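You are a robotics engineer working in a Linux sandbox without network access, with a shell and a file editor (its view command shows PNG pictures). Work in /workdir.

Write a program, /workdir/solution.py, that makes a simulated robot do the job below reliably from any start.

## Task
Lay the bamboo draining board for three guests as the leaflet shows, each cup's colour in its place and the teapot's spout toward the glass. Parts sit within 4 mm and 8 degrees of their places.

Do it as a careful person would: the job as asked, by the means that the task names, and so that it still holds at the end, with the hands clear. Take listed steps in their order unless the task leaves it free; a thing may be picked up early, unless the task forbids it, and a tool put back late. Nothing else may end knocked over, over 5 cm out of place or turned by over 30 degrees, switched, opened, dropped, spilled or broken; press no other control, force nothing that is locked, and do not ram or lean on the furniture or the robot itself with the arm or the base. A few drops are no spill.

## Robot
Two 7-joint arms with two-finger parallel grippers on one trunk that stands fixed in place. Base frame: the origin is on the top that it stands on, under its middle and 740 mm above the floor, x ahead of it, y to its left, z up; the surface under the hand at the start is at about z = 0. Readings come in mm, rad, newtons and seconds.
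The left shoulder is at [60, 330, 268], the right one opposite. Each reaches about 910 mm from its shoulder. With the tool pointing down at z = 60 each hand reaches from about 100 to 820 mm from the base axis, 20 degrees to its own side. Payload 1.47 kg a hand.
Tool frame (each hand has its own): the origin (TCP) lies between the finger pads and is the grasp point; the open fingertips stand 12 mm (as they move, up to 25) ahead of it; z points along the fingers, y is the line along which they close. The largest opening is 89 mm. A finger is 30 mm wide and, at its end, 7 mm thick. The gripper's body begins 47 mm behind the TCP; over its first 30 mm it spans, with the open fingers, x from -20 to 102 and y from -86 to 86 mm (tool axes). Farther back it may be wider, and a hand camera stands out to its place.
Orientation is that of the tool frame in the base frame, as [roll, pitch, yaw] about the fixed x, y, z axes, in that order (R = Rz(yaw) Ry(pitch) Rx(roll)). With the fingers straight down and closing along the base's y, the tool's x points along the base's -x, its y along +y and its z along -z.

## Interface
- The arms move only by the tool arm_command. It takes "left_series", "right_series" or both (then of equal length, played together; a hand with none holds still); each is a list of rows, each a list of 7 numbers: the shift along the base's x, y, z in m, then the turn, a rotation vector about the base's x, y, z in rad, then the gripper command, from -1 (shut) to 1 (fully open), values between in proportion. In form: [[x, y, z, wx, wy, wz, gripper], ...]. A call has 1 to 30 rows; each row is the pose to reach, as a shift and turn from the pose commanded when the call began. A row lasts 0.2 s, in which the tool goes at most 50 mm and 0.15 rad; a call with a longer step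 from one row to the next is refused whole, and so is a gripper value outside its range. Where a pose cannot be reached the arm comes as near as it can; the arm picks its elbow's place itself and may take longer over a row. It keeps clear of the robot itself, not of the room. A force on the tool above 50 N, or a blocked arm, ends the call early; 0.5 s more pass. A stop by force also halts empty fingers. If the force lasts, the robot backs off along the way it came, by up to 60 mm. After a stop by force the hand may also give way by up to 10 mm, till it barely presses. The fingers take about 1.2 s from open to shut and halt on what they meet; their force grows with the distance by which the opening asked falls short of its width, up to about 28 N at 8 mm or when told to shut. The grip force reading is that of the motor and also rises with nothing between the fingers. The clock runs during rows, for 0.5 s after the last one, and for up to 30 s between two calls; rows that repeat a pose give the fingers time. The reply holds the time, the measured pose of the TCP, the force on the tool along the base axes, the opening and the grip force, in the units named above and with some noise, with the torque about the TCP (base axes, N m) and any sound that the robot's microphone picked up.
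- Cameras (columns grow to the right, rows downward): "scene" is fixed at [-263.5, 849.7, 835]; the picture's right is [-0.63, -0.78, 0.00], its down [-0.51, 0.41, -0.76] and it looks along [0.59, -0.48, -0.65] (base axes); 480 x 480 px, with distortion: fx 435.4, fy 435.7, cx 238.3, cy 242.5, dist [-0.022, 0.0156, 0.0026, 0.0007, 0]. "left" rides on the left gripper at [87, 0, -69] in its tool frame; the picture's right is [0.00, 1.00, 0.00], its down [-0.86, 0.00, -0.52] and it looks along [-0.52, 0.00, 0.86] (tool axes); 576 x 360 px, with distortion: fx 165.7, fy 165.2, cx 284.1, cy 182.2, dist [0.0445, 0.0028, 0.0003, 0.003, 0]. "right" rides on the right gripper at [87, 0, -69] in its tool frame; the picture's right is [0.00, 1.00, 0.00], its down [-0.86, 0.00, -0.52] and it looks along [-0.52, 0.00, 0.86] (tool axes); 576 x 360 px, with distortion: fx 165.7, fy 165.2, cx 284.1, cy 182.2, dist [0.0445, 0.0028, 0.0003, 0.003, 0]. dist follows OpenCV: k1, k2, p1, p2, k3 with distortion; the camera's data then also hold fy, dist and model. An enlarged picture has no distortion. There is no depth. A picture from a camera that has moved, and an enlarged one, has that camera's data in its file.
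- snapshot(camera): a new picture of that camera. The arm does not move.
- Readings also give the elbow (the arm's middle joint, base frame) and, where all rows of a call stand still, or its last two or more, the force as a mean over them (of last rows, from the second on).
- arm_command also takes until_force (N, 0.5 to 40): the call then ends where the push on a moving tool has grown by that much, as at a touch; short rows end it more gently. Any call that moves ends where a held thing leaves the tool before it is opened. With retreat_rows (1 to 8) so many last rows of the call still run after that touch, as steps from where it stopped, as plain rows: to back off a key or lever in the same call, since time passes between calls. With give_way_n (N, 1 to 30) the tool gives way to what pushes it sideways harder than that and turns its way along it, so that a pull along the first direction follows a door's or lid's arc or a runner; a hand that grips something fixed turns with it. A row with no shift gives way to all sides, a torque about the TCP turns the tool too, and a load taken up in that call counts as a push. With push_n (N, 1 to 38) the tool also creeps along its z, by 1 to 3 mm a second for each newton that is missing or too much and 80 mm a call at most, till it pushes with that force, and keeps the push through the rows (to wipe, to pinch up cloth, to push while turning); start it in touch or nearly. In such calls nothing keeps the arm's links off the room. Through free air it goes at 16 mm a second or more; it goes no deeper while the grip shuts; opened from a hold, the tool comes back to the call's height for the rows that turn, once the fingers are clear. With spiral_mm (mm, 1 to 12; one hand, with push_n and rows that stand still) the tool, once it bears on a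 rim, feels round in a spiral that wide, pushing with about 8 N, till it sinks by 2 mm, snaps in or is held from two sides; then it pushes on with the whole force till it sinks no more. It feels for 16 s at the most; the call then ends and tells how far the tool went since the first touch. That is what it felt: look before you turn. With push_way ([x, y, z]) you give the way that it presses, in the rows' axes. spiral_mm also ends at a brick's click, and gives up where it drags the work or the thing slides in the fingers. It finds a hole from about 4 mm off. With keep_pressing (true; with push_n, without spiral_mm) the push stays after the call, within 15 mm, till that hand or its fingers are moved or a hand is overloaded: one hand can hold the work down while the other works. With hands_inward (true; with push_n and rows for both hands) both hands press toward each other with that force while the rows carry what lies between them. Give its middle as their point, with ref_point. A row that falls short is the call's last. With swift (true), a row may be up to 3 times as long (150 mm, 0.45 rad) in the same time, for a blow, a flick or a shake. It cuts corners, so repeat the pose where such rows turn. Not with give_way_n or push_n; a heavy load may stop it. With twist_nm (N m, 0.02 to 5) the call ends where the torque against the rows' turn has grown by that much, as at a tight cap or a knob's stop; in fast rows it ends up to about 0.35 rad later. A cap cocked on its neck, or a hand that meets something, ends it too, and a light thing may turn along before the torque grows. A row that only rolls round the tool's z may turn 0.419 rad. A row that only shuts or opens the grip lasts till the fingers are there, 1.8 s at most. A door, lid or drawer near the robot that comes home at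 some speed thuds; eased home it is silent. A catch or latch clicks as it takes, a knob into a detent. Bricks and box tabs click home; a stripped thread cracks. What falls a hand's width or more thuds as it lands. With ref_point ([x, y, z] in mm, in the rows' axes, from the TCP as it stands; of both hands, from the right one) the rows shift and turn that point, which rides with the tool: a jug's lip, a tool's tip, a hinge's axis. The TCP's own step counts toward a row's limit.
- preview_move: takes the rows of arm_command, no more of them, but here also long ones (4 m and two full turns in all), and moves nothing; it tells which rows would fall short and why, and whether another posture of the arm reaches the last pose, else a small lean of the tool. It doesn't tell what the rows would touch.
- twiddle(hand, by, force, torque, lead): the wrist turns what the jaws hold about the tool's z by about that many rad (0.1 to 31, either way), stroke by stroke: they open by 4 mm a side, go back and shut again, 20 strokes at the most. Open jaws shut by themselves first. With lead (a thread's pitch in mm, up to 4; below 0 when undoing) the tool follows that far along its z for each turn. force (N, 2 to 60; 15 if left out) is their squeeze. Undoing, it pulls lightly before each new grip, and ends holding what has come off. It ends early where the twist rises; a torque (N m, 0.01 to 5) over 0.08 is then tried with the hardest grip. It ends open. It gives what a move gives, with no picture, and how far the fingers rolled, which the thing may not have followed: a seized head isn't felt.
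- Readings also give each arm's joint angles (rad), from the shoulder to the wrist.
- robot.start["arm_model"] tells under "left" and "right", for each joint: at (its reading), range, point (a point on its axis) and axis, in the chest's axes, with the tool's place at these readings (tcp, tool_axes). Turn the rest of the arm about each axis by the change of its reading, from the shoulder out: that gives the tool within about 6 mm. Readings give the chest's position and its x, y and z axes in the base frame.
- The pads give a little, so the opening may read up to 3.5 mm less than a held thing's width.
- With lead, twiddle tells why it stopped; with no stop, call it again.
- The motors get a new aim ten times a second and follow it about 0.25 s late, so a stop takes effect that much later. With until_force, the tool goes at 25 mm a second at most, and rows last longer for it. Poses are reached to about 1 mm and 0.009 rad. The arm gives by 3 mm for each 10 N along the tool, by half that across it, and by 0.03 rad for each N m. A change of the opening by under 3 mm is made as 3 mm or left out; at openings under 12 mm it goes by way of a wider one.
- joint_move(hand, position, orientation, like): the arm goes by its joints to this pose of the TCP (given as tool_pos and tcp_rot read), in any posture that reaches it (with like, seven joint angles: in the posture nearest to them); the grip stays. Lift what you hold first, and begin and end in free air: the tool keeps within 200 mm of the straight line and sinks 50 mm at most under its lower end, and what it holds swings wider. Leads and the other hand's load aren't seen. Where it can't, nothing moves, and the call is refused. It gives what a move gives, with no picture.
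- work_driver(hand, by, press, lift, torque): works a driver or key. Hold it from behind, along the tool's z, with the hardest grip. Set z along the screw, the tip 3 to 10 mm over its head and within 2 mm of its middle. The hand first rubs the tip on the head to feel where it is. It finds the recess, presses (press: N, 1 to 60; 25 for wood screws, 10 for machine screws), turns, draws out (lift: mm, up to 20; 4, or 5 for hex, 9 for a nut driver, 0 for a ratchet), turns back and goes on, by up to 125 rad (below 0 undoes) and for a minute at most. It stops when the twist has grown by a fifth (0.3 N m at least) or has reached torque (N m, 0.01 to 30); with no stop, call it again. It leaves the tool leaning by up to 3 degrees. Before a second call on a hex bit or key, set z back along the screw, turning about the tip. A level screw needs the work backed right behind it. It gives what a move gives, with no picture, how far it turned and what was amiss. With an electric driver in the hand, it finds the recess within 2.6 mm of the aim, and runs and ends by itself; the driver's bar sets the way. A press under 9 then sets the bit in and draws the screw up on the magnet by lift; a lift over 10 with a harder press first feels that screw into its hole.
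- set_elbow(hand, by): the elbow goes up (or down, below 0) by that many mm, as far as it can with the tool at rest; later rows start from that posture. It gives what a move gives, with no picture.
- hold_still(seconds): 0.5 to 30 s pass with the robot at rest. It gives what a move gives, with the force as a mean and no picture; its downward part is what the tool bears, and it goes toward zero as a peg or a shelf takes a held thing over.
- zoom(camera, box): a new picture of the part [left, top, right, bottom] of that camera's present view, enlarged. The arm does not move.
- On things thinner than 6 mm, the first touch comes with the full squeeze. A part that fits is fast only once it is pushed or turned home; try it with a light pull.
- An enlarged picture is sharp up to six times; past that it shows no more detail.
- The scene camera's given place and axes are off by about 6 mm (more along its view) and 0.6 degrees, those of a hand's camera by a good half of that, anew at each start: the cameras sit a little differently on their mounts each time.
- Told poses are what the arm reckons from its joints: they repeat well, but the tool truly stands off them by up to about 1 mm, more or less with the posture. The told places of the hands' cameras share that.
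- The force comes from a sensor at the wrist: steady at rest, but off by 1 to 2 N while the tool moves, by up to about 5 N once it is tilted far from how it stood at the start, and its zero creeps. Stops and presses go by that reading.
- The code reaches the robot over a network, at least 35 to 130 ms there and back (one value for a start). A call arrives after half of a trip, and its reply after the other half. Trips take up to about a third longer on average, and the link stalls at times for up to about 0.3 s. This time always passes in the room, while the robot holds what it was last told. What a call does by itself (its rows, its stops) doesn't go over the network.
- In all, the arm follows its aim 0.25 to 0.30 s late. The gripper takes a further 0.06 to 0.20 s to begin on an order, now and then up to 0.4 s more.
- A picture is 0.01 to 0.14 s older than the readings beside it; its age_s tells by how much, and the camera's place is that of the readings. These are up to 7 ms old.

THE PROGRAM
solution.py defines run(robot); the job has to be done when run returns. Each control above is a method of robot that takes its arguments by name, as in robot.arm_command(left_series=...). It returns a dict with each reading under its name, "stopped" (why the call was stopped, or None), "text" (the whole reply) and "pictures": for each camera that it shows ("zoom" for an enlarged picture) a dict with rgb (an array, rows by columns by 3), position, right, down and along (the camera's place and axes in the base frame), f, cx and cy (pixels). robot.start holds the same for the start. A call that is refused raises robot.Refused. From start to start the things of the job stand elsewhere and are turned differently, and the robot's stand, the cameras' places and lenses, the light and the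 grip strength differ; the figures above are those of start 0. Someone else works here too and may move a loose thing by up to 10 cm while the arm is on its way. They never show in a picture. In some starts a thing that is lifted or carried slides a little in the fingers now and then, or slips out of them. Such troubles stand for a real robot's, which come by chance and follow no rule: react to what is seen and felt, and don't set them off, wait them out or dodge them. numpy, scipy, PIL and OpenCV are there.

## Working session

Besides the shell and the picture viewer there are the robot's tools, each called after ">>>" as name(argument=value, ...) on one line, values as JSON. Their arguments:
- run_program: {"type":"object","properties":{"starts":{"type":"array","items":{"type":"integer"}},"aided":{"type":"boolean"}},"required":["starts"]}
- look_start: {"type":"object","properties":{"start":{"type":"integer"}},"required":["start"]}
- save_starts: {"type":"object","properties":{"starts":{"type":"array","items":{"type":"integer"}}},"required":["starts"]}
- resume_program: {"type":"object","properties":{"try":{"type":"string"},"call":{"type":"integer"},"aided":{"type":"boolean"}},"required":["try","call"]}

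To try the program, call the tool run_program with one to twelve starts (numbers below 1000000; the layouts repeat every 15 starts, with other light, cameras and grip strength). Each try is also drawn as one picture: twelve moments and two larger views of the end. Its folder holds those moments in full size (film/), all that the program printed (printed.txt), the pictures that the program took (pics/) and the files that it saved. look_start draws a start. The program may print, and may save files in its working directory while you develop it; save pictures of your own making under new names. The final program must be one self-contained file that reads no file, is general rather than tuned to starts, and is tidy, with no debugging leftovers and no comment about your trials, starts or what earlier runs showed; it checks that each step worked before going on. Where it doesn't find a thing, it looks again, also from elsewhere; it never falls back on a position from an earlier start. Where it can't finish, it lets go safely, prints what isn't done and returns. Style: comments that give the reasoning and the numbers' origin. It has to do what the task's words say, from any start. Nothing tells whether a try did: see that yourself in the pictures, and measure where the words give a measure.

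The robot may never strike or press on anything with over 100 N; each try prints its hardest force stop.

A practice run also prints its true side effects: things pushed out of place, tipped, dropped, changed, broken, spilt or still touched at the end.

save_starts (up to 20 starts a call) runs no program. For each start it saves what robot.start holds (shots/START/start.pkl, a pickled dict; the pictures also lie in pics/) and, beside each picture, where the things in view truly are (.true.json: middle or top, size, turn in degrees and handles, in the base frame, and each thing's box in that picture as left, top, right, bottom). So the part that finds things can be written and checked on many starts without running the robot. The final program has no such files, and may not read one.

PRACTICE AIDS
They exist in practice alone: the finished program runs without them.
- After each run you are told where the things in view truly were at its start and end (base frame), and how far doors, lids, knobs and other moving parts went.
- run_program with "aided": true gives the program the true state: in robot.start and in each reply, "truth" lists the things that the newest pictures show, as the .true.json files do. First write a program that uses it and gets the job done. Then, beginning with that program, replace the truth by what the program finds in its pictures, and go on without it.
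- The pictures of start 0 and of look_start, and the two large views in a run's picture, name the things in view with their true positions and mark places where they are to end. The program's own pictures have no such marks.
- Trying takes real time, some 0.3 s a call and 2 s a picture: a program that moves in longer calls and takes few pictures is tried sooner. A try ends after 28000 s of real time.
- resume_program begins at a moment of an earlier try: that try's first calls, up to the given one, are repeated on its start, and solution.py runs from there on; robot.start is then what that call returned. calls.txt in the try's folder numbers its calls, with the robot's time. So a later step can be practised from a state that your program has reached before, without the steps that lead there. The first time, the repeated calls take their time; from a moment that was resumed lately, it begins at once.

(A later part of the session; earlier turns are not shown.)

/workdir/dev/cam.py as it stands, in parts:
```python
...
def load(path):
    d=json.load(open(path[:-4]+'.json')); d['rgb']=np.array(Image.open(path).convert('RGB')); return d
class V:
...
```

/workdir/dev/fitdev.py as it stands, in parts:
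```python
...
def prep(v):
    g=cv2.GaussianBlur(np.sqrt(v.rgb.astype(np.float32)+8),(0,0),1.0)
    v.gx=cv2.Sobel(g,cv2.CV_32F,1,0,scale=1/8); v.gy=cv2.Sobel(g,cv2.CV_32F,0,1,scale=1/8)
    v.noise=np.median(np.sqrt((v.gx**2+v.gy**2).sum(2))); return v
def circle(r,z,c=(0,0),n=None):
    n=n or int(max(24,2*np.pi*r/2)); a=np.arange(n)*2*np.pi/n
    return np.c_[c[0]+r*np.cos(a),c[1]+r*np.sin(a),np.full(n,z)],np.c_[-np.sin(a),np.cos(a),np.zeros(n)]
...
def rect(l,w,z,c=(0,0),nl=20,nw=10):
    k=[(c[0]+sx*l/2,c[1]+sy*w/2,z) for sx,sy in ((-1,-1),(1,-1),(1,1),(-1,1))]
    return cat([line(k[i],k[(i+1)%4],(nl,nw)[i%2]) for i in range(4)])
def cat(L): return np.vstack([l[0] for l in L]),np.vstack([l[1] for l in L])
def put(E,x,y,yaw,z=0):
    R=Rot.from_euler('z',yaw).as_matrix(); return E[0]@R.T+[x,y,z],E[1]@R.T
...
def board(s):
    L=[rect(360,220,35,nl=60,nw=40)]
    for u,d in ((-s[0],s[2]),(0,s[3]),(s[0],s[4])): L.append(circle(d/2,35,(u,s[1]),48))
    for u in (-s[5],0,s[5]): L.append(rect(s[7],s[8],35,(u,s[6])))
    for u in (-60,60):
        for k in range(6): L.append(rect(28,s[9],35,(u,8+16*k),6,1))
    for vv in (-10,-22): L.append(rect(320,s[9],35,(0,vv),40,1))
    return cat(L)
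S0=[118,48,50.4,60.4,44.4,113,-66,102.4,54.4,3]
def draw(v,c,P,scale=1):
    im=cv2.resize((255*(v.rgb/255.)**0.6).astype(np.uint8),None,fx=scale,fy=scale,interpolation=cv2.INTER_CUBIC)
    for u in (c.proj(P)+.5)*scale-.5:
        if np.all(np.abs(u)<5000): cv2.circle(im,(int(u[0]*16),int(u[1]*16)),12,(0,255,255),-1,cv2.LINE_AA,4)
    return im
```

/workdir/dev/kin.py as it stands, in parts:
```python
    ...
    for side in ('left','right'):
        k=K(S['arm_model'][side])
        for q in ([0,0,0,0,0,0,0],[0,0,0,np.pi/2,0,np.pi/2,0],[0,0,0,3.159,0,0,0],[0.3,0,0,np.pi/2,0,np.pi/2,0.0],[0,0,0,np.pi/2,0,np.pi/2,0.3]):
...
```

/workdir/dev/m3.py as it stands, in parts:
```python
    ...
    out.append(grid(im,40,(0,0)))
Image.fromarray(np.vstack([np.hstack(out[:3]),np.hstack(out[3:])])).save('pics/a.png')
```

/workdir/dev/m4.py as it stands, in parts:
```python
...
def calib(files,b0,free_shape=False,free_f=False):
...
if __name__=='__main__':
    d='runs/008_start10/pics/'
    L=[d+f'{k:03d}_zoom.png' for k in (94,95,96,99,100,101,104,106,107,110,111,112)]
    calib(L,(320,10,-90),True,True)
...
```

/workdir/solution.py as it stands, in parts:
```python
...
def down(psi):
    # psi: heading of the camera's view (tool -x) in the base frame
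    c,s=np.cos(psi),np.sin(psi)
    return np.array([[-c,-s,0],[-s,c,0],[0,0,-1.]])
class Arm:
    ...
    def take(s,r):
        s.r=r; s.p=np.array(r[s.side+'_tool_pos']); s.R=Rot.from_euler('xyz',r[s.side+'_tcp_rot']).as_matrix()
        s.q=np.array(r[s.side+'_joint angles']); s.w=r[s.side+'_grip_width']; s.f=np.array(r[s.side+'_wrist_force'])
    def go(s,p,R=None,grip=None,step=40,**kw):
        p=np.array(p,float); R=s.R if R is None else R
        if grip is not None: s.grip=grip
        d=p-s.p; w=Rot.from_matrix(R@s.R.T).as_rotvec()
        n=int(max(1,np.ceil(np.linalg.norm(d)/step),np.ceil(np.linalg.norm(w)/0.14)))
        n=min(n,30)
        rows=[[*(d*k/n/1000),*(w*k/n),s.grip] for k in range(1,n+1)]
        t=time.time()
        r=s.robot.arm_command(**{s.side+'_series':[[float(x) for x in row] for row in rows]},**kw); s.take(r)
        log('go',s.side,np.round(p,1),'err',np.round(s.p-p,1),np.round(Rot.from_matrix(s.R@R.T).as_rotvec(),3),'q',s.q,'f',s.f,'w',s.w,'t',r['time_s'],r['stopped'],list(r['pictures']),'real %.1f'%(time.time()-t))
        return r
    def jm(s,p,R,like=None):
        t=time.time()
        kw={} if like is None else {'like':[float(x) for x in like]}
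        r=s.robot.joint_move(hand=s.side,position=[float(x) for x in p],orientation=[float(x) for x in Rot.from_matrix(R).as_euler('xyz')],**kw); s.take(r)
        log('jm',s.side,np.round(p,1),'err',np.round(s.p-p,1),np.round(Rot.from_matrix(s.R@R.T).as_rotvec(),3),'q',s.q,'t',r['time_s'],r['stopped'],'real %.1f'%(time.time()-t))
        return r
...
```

```bash
cd /workdir; cat > dev/m5.py <<'E'
from fitdev import *
from m4 import *
import fitdev, m4
def board2(s):
    L=[rect(360,220,35,nl=120,nw=80)]
    for u,d in ((-s[0],s[2]),(0,s[3]),(s[0],s[4])): L.append(circle(d/2,35,(u,s[1]),80))
    for u in (-s[5],0,s[5]): L.append(rect(s[7],s[8],35,(u,s[6]),34,18))
    return cat(L)
m4.board=board2
d='runs/008_start10/pics/'
L=[d+f'{k:03d}_zoom.png' for k in (94,95,96,99,100,101,104,106,107,110,111,112)]
x=calib(L,(320,10,-90),True,True)
R=[d+f'{k:03d}_zoom.png' for k in (30,31,32,35,36,37,40,41,43,46,47,48)]
calib(R,(320,10,-90),True,True)
out=[]
for f in (L[0],L[3]):
    v=prep(V(load(f),np.r_[x[3:6],x[6:9]/1000]))
    out.append(draw(v,v,put(board(S0),x[0],x[1],x[2]/1000)[0],3)[:700])
Image.fromarray(np.vstack(out)).save('pics/a.png')
E
python3 dev/m5.py
```

```text
  rms px 0.183 n 2769.0 of 4128
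board [321.43   8.95] -89.8 mount [-0.08  1.55 -5.92  5.52  0.15 -0.01] f 0.62
[117.84  47.7   50.41  60.42  44.63 112.81 -65.87 102.73  54.62   3.  ]
    [ 0.   -0.06  0.23  0.03 -3.89 -0.12]
    [ 0.01  0.18  0.09 -1.42 -2.74  0.94]
    [ 0.04  0.1   0.27 -1.52  0.79  0.2 ]
    [ 0.11 -0.04 -0.26 -0.98 -0.57 -0.43]
    [ 0.02 -0.13 -0.35 -0.47  1.51 -1.  ]
    [-0.01 -0.19  0.11 -1.79 -1.15  0.05]
    [-0.27  0.06 -0.73  4.34  2.38 -0.18]
    [-0.31 -0.1  -1.15 -5.38 -2.54  0.33]
    [-0.22  0.01 -0.   -0.47 -0.95 -0.4 ]
    [-0.    0.17 -0.23 -2.21  1.99  0.44]
    [ 0.1   0.28  0.29 -2.25  7.04 -1.21]
    [ 0.06  0.31  0.09 -0.02 -0.02 -0.82]
  rms px 0.21 n 1965.0 of 3663
board [319.8    9.96] -90.19 mount [-1.74  6.36  3.73  1.71 -0.53 -0.6 ] f 4.91
[117.68  48.04  50.48  60.28  44.45 112.79 -65.79 102.55  54.63   3.  ]
    [ 0.26  1.64  0.69  5.72 -5.4   0.  ]
    [ 0.18  1.64  0.37 -0.51 -2.21 -0.39]
    [ 0.24  1.78  0.88  1.95 -3.   -0.92]
    [-0.01  0.02  0.61 -3.85  1.08 -0.6 ]
    [-0.   -0.    0.09  0.82  1.13 -0.26]
    [-0.08 -0.   -0.02  0.4  -1.07 -0.54]
    [  0.66  -0.19   1.74  -0.07 -11.93   0.21]
    [ 0.13  0.04 -0.2  -0.87 -1.06  0.65]
    [ 0.36 -0.09 -0.22 -0.95  1.04  0.46]
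    [  0.07  -0.33   2.22  -3.   -18.24   2.14]
    [-0.51 -0.17 -0.64 -3.74 -0.1   1.84]
    [-0.38 -0.31 -0.78 -2.64  1.86  2.07]
```

View /workdir/pics/a.png

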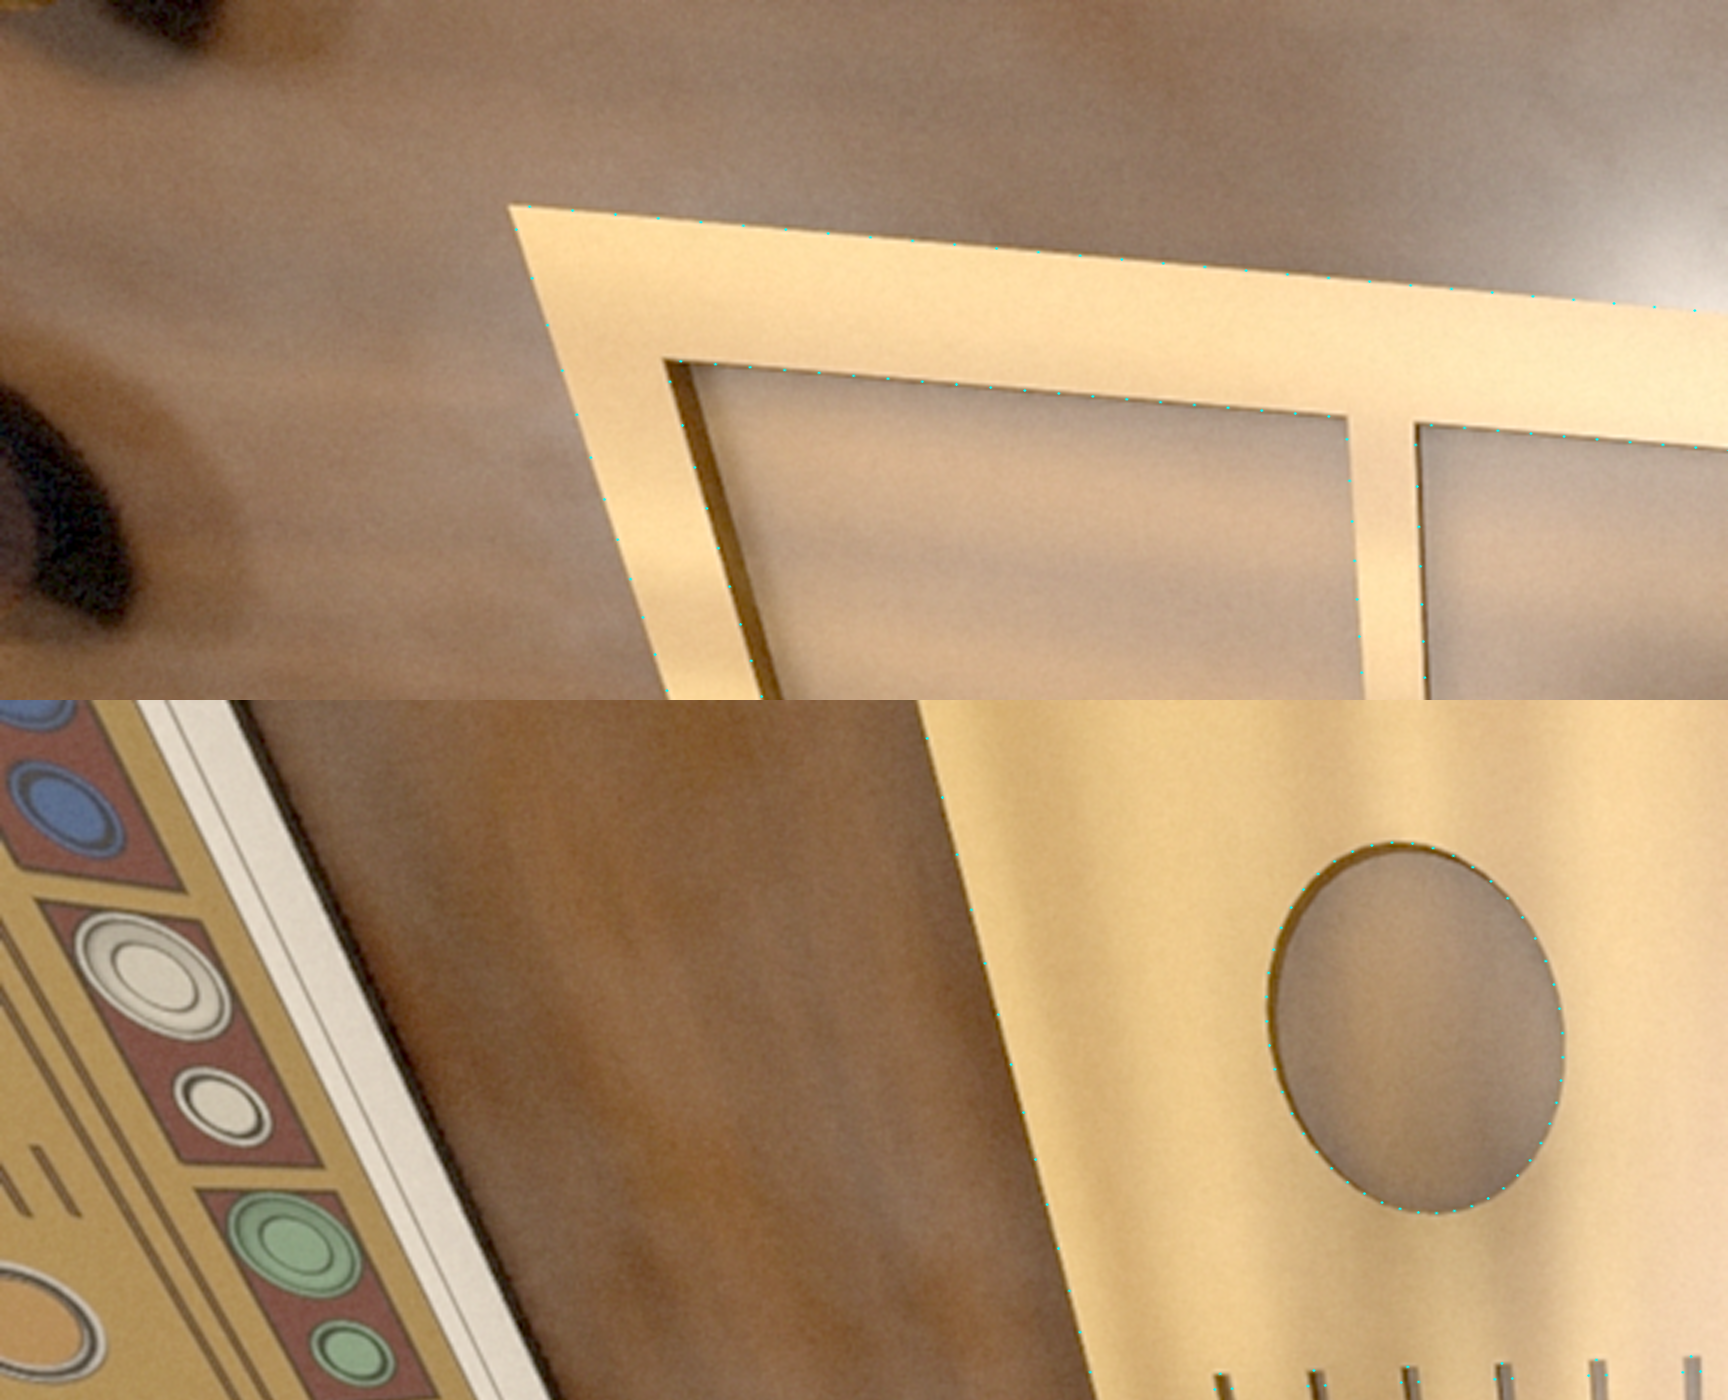

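```bash
cd /workdir; mkdir -p src
cat > src/10_geometry.py <<'E'
import itertools
from dataclasses import dataclass, field

import cv2
import numpy as np
from scipy import fft, ndimage
from scipy.spatial.transform import Rotation

# ---------------------------------------------------------------------------
# Geometry.  Lengths are in mm, angles in rad, poses are 4 x 4 matrices.
# ---------------------------------------------------------------------------

UP = np.array([0.0, 0.0, 1.0])


def pose_of(position=(0, 0, 0), turn=(0, 0, 0)):
    pose = np.eye(4)
    pose[:3, :3] = Rotation.from_rotvec(turn).as_matrix()
    pose[:3, 3] = position
    return pose


def upright(x, y, z=0.0, yaw=0.0):
    return pose_of((x, y, z), (0, 0, yaw))


def apply(pose, points):
    return np.asarray(points, float) @ pose[:3, :3].T + pose[:3, 3]


def inverse(pose):
    return np.linalg.inv(pose)


def nudged(pose, step):
    """The pose shifted by step[:3] and turned about its own origin by step[3:]."""
    moved = pose_of(pose[:3, 3] + step[:3], step[3:])
    moved[:3, :3] = moved[:3, :3] @ pose[:3, :3]
    return moved


def yaw_of(pose):
    return np.arctan2(pose[1, 0], pose[0, 0])


def tilt_of(pose):
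    return np.arccos(np.clip(pose[2, 2], -1, 1))


def apart(a, b):
    """Distance between two poses as seen from above."""
    return np.hypot(*(a[:2, 3] - b[:2, 3]))


def wrap(angle, period=2 * np.pi):
    return (angle + period / 2) % period - period / 2


def corners(box):
    """The eight corners of a box given as (x0, x1, y0, y1, z0, z1)."""
    return np.array(list(itertools.product(box[0:2], box[2:4], box[4:6])), float)


# An outline is an array with one row for each edge point: its place, its
# tangent, and +1 / -1 / 0 for a brighter left side / right side / either.

def circle(radius, z, centre=(0, 0), bright=0, spacing=2.0):
    angle = np.linspace(0, 2 * np.pi, max(16, int(2 * np.pi * radius / spacing)), endpoint=False)
    cos, sin, one = np.cos(angle), np.sin(angle), np.ones_like(angle)
    return np.c_[centre[0] + radius * cos, centre[1] + radius * sin, z * one, -sin, cos, 0 * one, bright * one]


def segment(start, end, bright=0, spacing=2.0):
    start, end = np.array(start, float), np.array(end, float)
    length = np.linalg.norm(end - start)
    count = max(1, int(length / spacing))
    points = start + np.outer((np.arange(count) + 0.5) / count, end - start)
    return np.c_[points, np.tile((end - start) / length, (count, 1)), np.full(count, bright)]


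def rectangle(length, width, z, centre=(0, 0), bright=0, spacing=2.0):
    ends = [(centre[0] + i * length / 2, centre[1] + j * width / 2, z)
            for i, j in ((-1, -1), (1, -1), (1, 1), (-1, 1), (-1, -1))]
    return np.vstack([segment(a, b, bright, spacing) for a, b in zip(ends, ends[1:])])


def carried(pose, outline):
    return np.c_[apply(pose, outline[:, :3]), outline[:, 3:6] @ pose[:3, :3].T, outline[:, 6]]

E
cat > src/30_vision.py <<'E'

# ---------------------------------------------------------------------------
# Seeing.  Everything is found by its edges: they hold under any light.
# ---------------------------------------------------------------------------

class View:
    """An enlarged (and so undistorted) picture of a hand camera."""

    def __init__(self, picture, tool, opening, mount):
        self.rgb = picture["rgb"]
        self.tool = tool
        axes = np.array([picture["right"], picture["down"], picture["along"]]).T
        self.told = pose_of(picture["position"], Rotation.from_matrix(axes).as_rotvec())
        self.camera = self.told @ mount
        self.f, self.centre = picture["f"], np.array([picture["cx"], picture["cy"]])
        self.smooth = cv2.GaussianBlur(self.rgb.astype(np.float32), (0, 0), 1.0)
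        self.gx = cv2.Sobel(self.smooth, cv2.CV_32F, 1, 0, scale=1 / 8)
        self.gy = cv2.Sobel(self.smooth, cv2.CV_32F, 0, 1, scale=1 / 8)
        # Most pixels show plain surfaces, so the median slope is that of the grain.
        self.faint = 0.5 + 2.5 * np.median(np.sqrt((self.gx ** 2 + self.gy ** 2).sum(axis=2)))
        self.free = np.zeros(self.rgb.shape[:2], np.uint8)
        self.free[3:-3, 3:-3] = 1
        for box in finger_boxes(opening):
            self.hide(self.free, apply(tool, corners(box)))

    @property
    def eye(self):
        return self.camera[:3, 3]

    def project(self, points):
        """Pixels and depths of points of the base frame."""
        local = (points - self.eye) @ self.camera[:3, :3]
        depth = local[..., 2]
        return self.centre + self.f * local[..., :2] / np.maximum(depth, 1e-3)[..., None], depth

    def hide(self, mask, points):
        """Clear the part of the mask that the hull of these points covers."""
        pixels, depth = self.project(points)
        if (depth > 5).sum() > 2:
            hull = cv2.convexHull(np.round(pixels[depth > 5]).astype(np.int32))
            cv2.fillConvexPoly(mask, hull, 0)
            cv2.polylines(mask, [hull], True, 0, 7)

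    def behind(self, hulls):
        """The same view, less what the given bodies hide."""
        other = object.__new__(View)
        other.__dict__.update(self.__dict__, free=self.free.copy())
        for hull in hulls:
            other.hide(other.free, hull)
        return other

    def shows(self, points):
        pixels, depth = self.project(points)
        height, width = self.free.shape
        column = np.clip(np.round(pixels[..., 0]), 0, width - 1).astype(int)
        row = np.clip(np.round(pixels[..., 1]), 0, height - 1).astype(int)
        return (depth > 10) & (self.free[row, column] > 0)

    def across(self, outline, offsets):
        """The colour slopes across and along an outline, at these pixel offsets to its side."""
        pixels = self.project(outline[:, :3])[0]
        along = self.project(outline[:, :3] + 0.1 * outline[:, 3:6])[0] - pixels
        along /= np.linalg.norm(along, axis=1, keepdims=True) + 1e-12
        left = np.c_[along[:, 1], -along[:, 0]]
        spots = (pixels[:, None] + offsets[None, :, None] * left[:, None]).astype(np.float32)
        gx, gy = (cv2.remap(g, spots[..., 0], spots[..., 1], cv2.INTER_LINEAR) for g in (self.gx, self.gy))
        return (gx * left[:, None, :1] + gy * left[:, None, 1:],
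                gx * along[:, None, :1] + gy * along[:, None, 1:], left)

    def probe(self, outline, reach):
        """For each edge point in sight, the picture's nearest edge within reach (mm).

        Gives the points, how their pixels move across the edge as they move,
        the pixel offsets to the edges found, and weights.
        """
        outline = outline[self.shows(outline[:, :3])]
        if len(outline) == 0:
            return np.zeros((0, 3)), np.zeros((0, 3)), np.zeros(0), np.zeros(0)
        pixels, depth = self.project(outline[:, :3])
        span = np.clip(reach * self.f / depth, 1.5, 60)
        offsets = np.arange(-np.ceil(span.max()) - 1, np.ceil(span.max()) + 2)
        slope, _, left = self.across(outline, offsets)
        size = np.linalg.norm(slope, axis=2)
        inner = size[:, 1:-1]
        peak = (inner >= size[:, :-2]) & (inner > size[:, 2:]) & (np.abs(offsets[1:-1]) <= span[:, None])
        peak &= slope[:, 1:-1].sum(axis=2) * outline[:, 6:] >= 0
        best = (inner * peak * np.exp(-(offsets[1:-1] / span[:, None]) ** 2)).argmax(axis=1)
        rows = np.arange(len(outline))
        before, at, after = (size[rows, best + k] for k in range(3))
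        found = peak[rows, best]
        offset = offsets[best + 1] + found * 0.5 * (before - after) / np.minimum(before - 2 * at + after, -1e-9)
        ray = (pixels - self.centre) / self.f
        rate = (self.f / depth)[:, None] * np.c_[left, -(left * ray).sum(axis=1)] @ self.camera[:3, :3].T
        return outline[:, :3], rate, offset * found, found * at ** 2 / (at ** 2 + self.faint ** 2)

    def agreement(self, outline):
        """For each edge point in sight: near 1 on an edge of its direction, near 0 by chance."""
        outline = outline[self.shows(outline[:, :3])]
        if len(outline) == 0:
            return np.zeros(0)
        across, along, _ = self.across(outline, np.array([-0.5, 0.0, 0.5]))
        across, along = (across ** 2).sum(axis=(1, 2)), (along ** 2).sum(axis=(1, 2))
        return (across - along) / (across + along + 3 * self.faint ** 2)


def robust_step(jacobian, offset, weight, spread, so_far, scale):
    """One Gauss-Newton step that disregards offsets well over scale (pixels).

    spread tells how far each unknown is likely to lie from its first guess,
    and so_far how far it has gone already.
    """
    step, trust = np.zeros(len(spread)), weight
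    for _ in range(6):
        weighted = jacobian.T * trust
        step = np.linalg.solve(weighted @ jacobian + np.diag(1 / spread ** 2),
                               weighted @ offset - so_far / spread ** 2)
        trust = weight / (1 + ((offset - jacobian @ step) / scale) ** 2) ** 2
    return step


def rigid_jacobian(points, rate, origin):
    return np.c_[rate, np.cross(points - origin, rate)]


def fit(shape, pose, views, spread, reaches=(2.5, 1.5, 1.0, 0.6)):
    """The pose, near the given one, at which a shape's edges lie on those of the pictures."""
    spread, so_far = np.maximum(spread, 1e-6), np.zeros(6)
    for reach in reaches:
        points, rate, offset, weight = (np.concatenate(column) for column in zip(
            *(view.probe(shape.outline_from(pose, view.eye), reach) for view in views)))
        if weight.sum() < 5:
            break
        scale = np.maximum(0.6, 0.4 * reach * np.linalg.norm(rate, axis=1))
        step = robust_step(rigid_jacobian(points, rate, pose[:3, 3]), offset, weight, spread, so_far, scale)
        pose, so_far = nudged(pose, step), so_far + step
    return pose


def support(shape, pose, views):
    """How well the pictures bear a pose out (0 to 1), and how much of the shape they show (1: all, once)."""
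    outlines = [shape.outline_from(pose, view.eye) for view in views]
    values = np.concatenate([view.agreement(outline) for view, outline in zip(views, outlines)])
    return (values.mean() if len(values) else 0.0), len(values) / len(outlines[0])


def fit_mount(board, pose, views):
    """How a hand camera truly sits on its mount, from views of the board with the wrist turned.

    The board lies level at a known height, which gives the camera's height and
    tilt; that it must not seem to move as the wrist turns gives the rest.
    """
    # The mount is said to be off by some 4 mm and 0.35 degrees.
    spread = np.array([50, 50, 1e-6, 1e-6, 1e-6, 0.1, 4, 4, 5, 0.007, 0.007, 0.007])
    mount, so_far = np.eye(4), np.zeros(12)
    for reach in (12, 8, 6, 4, 3, 2, 1.5, 1, 0.7):
        blocks = []
        for view in views:
            view.camera = view.told @ mount
            points, rate, offset, weight = view.probe(board.outline_from(pose, view.eye), reach)
            of_camera = -rigid_jacobian(points, rate, view.eye) @ np.kron(np.eye(2), view.told[:3, :3])
            blocks.append((np.c_[rigid_jacobian(points, rate, pose[:3, 3]), of_camera], offset, weight))
        jacobian, offset, weight = (np.concatenate(column) for column in zip(*blocks))
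        scale = np.maximum(0.6, 0.4 * reach * np.linalg.norm(jacobian[:, :3], axis=1))
        step = robust_step(jacobian, offset, weight, spread, so_far, scale)
        pose, mount, so_far = nudged(pose, step[:6]), nudged(mount, step[6:]), so_far + step
    for view in views:
        view.camera = view.told @ mount
    return mount, pose

E
cat > src/40_arm.py <<'E'

# ---------------------------------------------------------------------------
# The arms.
# ---------------------------------------------------------------------------

FULL_OPENING = 88.9
WRIST_BACK, WRIST_ASIDE = 247.0, 76.0  # the wrist's centre from the TCP, by robot.start["arm_model"]
ARM_SPAN = (140.0, 644.0)              # shoulder to wrist: its 134 to 649 mm less a margin
MAX_TWIST = 2.75                       # the last joint ends at 3.05; short of that the elbow swings out


def fingertip(opening):
    """How far the fingertips stand ahead of the TCP.

    They swing on 55 mm links: 12 mm when wide open, 25 mm when nearly shut.
    """
    return np.sqrt(55 ** 2 - ((opening - 17) / 2) ** 2) - 29.6


def finger_boxes(opening):
    """Both fingers with their linkage, as boxes in the tool frame (from side views)."""
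    inner, tip = opening / 2, fingertip(opening)
    one = [(-15, 15, inner, inner + 7, tip - 12, tip),
           (-15, 15, inner, inner + 15, tip - 42, tip - 12),
           (-13, 13, inner - 2, inner + 22, tip - 56, tip - 42),
           (-10, 10, inner - 8, inner + 36, tip - 68, tip - 54),
           (-10, 10, inner - 8, 57 + opening / 3, tip - 90, tip - 66)]
    return one + [(x0, x1, -y1, -y0, z0, z1) for x0, x1, y0, y1, z0, z1 in one]


# The gripper's body in two steps, the block on its back, the camera, its bracket and the wrist.
HAND_BOXES = [(-26, 26, -52, 52, -85, -47), (-38, 38, -52, 52, -180, -85), (-57, -33, -17, 17, -127, -85),
              (66, 102, -22, 22, -90, -47), (38, 90, -12, 12, -135, -75), (-48, 48, -48, 48, -300, -180)]


def tool_pose(position, heading, lean=0.0):
    """The tool pointing down, its camera looking along heading.

    lean tips it about the line along which the fingers close, so the pads stay
    upright; above 0 it brings the camera's side down.
    """
    return upright(*position, heading) @ pose_of(turn=(0, np.pi - lean, 0))


class Arm:
    """One arm with its gripper and camera.

    A stance is (radius, azimuth, height, twist, lean) about the arm's own
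    column; twist is 0 with the camera on the far side.  Blending stances keeps
    the hand off the column and the last joint inside its range.
    """

    def __init__(self, robot, side):
        self.robot, self.side = robot, side
        self.outward = 1 if side == "left" else -1
        start = robot.start
        self.shoulder = np.array(start["arm_model"][side]["point"][0]) + start["chest position"]
        self.lens = start["pictures"][side]
        self.mount = np.eye(4)
        self.aim, self.asked = None, FULL_OPENING
        self.read(start)
        self.aim = self.tool
        axes = np.array([self.lens["right"], self.lens["down"], self.lens["along"]]).T
        self.camera_on_tool = inverse(self.tool) @ pose_of(self.lens["position"], Rotation.from_matrix(axes).as_rotvec())

    def read(self, reply):
        self.tool = pose_of(reply[self.side + "_tool_pos"],
                            Rotation.from_euler("xyz", reply[self.side + "_tcp_rot"]).as_rotvec())
        self.opening = reply[self.side + "_grip_width"]
        self.force = np.array(reply[self.side + "_wrist_force"])
        self.joints = np.array(reply[self.side + "_joint angles"])
        self.stopped = reply["stopped"]

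    def stance_of(self, tool, twist_near=0.0):
        x, y = tool[:2, 3] - self.shoulder[:2]
        azimuth = np.arctan2(y, x)
        heading = np.arctan2(-tool[0, 1], tool[1, 1])
        twist = twist_near + wrap(heading - azimuth - np.pi - twist_near)
        return np.array([np.hypot(x, y), azimuth, tool[2, 3], twist, np.arctan2(-tool[2, 0], -tool[2, 2])])

    def tool_at(self, stance):
        radius, azimuth, height, twist, lean = stance
        x, y = self.shoulder[:2] + radius * np.array([np.cos(azimuth), np.sin(azimuth)])
        return tool_pose((x, y, height), azimuth + np.pi + twist, lean)

    @property
    def stance(self):
        # The right arm is the left one's mirror image, so its last joint counts the other way.
        return self.stance_of(self.aim, self.outward * self.joints[6])

    def wrist_at(self, tool):
        behind = apply(tool, (0, 0, -WRIST_BACK))
        home = self.shoulder - behind
        home[2] = 0
        home -= tool[:3, 2] * (home @ tool[:3, 2])
        return behind + WRIST_ASIDE * home / np.linalg.norm(home)

    def span_at(self, tool):
        return np.linalg.norm(self.wrist_at(tool) - self.shoulder)

    def row(self, tool):
        turn = Rotation.from_matrix(tool[:3, :3] @ self.aim[:3, :3].T).as_rotvec()
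        shift = (tool[:3, 3] - self.aim[:3, 3]) / 1000
        return [*shift.tolist(), *turn.tolist(), float(np.clip(2 * self.asked / FULL_OPENING - 1, -1, 1))]

    def play(self, tools, **options):
        """One call through these poses; tells whether it ran to its end."""
        reply = self.robot.arm_command(**{self.side + "_series": [self.row(tool) for tool in tools]}, **options)
        self.read(reply)
        # Poses are reached to about 1 mm; after a stop or a shortfall the robot counts from where it is.
        arrived = self.stopped is None and np.linalg.norm(self.tool[:3, 3] - tools[-1][:3, 3]) < 4
        self.aim = tools[-1] if arrived else self.tool
        return arrived

    def steps(self, stances):
        """Poses through these stances, at most 45 mm and 0.14 rad apart (a row may go 50 mm and 0.15 rad)."""
        tools = []
        for a, b in zip(stances, stances[1:]):
            change = b - a
            length = np.linalg.norm([change[0], max(a[0], b[0]) * change[1], change[2]])
            count = max(1, int(np.ceil(max(length / 45, np.hypot(change[1] + change[3], change[4]) / 0.14))))
            tools += [self.tool_at(a + change * k / count) for k in range(1, count + 1)]
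        return tools

    def follow(self, stances, opening=None):
        """Go through these stances.  20 rows a call keep its turn under half a circle."""
        if opening is not None:
            self.asked = opening
        tools = self.steps([self.stance, *stances])
        return all(self.play(tools[k:k + 20]) for k in range(0, len(tools), 20))

    def roll(self, twist):
        """Turn the upright tool on the spot, which rows may do at 0.419 rad each."""
        turn = twist - self.stance[3]
        count = max(1, int(np.ceil(abs(turn) / 0.4)))
        tools = [self.aim @ pose_of(turn=(0, 0, -turn * k / count)) for k in range(1, count + 1)]
        return all(self.play(tools[k:k + 7]) for k in range(0, count, 7))

    def raise_elbow(self):
        """The elbow drifts sideways as the wrist turns; on top it is farthest from everything."""
        self.read(self.robot.set_elbow(hand=self.side, by=300))

    def zoom(self, box):
        picture = self.robot.zoom(camera=self.side, box=[int(round(side)) for side in box])["pictures"]["zoom"]
        return View(picture, self.tool, self.opening, self.mount)

    def look_at(self, points):
        """A picture enlarged just enough to hold these points; None if they are out of sight."""
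        local = apply(inverse(self.tool @ self.camera_on_tool @ self.mount), points)
        local = local[local[:, 2] > 10]
        if len(local) == 0:
            return None
        ray = np.clip(local[:, :2] / local[:, 2:], -2, 2)
        ray *= 1 + self.lens["dist"][0] * (ray ** 2).sum(axis=1, keepdims=True)
        pixels = ray * self.lens["f"] + (self.lens["cx"], self.lens["cy"])
        size = np.array(self.lens["rgb"].shape[1::-1], float)
        # The gripper's body fills the lowest sixth of the picture.
        limit = size * (1, 5 / 6)
        low, high = np.maximum(pixels.min(axis=0), 0), np.minimum(pixels.max(axis=0), limit)
        if (high - low).min() < 3:
            return None
        half = size / 2 * max(1 / 6, *((high - low) / size))
        middle = np.clip((low + high) / 2, half, size - half)
        return self.zoom([*(middle - half), *(middle + half)])

E
cat > dev/hooks.py <<'E'

import pickle as _pk, time as _tm
_LOG = open('log.txt', 'w')
def log(*a):
    print(*[np.round(x, 2).tolist() if isinstance(x, np.ndarray) else (round(float(x), 2) if isinstance(x, (float, np.floating)) else x) for x in a], file=_LOG); _LOG.flush()
def save_views(name, views, **extra):
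    _pk.dump(dict(views=[dict(rgb=v.rgb, tool=v.tool, told=v.told, camera=v.camera, f=v.f, centre=v.centre, free=np.packbits(v.free)) for v in views], **extra), open(name + '.pkl', 'wb'))
E
cat > dev/x5.py <<'E'
class Sh:
    def __init__(s,o): s.o=o
    def outline_from(s,pose,eye): return carried(pose,s.o)
BOARD=Sh(np.vstack([rectangle(360,220,35,bright=1,spacing=4)]+[circle(d/2,35,(u,48),-1) for u,d in ((-118,50.4),(0,60.4),(118,44.4))]+[rectangle(102.4,54.4,35,(u,-66),-1,4) for u in (-113,0,113)]))
def run(robot):
    T=robot.start['truth']; A={k:Arm(robot,k) for k in ('left','right')}
    b=[t for t in T if 'board' in t['name']][0]; c=np.array(b['centre']); bp=upright(c[0],c[1],0,np.radians(b['yaw']))
    for a in A.values():
        s=a.stance; log(a.side,s,a.joints)
        s2=s.copy(); s2[2]=330; s3=np.array([320,a.outward*0.6,330,np.clip(s[3],-2,2),0])
        a.follow([s2,s3]); log(a.joints,a.stance); a.raise_elbow(); log('elbow',a.joints,a.tool[:3,3]-a.aim[:3,3],a.stopped)
    for side,names in (('left',['lid','teapot','coaster','rest']),('right',['glass','white tasting','sieve','white aroma','jar'])):
        a=A[side]; s=a.stance_of(tool_pose((c[0],c[1],330),0)); s[3]=-2; s[4]=0
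        a.follow([s]); views=[]
        for z,tw in ((330,(-2,0,2)),(180,(2,0,-2))):
            s[2]=z; s[3]=tw[0]; a.follow([s])
            for t in tw:
                a.roll(t); log(a.joints,a.tool[:3,3]-a.aim[:3,3])
                for box in ((-180,10,-110,110,35,35),(-10,180,-110,110,35,35)):
                    v=a.look_at(apply(bp,corners(box)))
                    if v: views.append(v)
        a.mount,p=fit_mount(BOARD,bp,views); log('mount',a.mount[:3,3],Rotation.from_matrix(a.mount[:3,:3]).as_rotvec()*1000,p[:3,3],np.degrees(yaw_of(p)),support(BOARD,p,views))
        save_views(side+'_board',views,pose=p)
        for n in names:
            t=[t for t in T if n in t['name']][-1]; pc=np.array(t['centre']); r=t['size'][0]/2+3; views=[]
            s=a.stance_of(tool_pose((pc[0],pc[1],190),0)); s[3]=-1.9; s[4]=0; s0=a.stance; s0[2]=190
            a.follow([s0,s])
            for z,tw in ((170,(-1.9,0,1.9)),(t['size'][2]+38,(1.9,0,-1.9))):
                s[2]=z; s[3]=tw[0]; a.follow([s])
                for w in tw:
                    a.roll(w); views.append(a.look_at(corners((pc[0]-r,pc[0]+r,pc[1]-r,pc[1]+r,0,t['size'][2]))))
            save_views(n.split()[-1],views,truth=t); log(n,a.joints,a.stopped)
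        s0=a.stance; s0[2]=250
        a.follow([s0,np.array([320,a.outward*0.6,330,0,0])])
E
cat src/10* src/30* src/40* dev/hooks.py dev/x5.py > solution.py; python3 -c "import solution"
```

```text
(no output)
```

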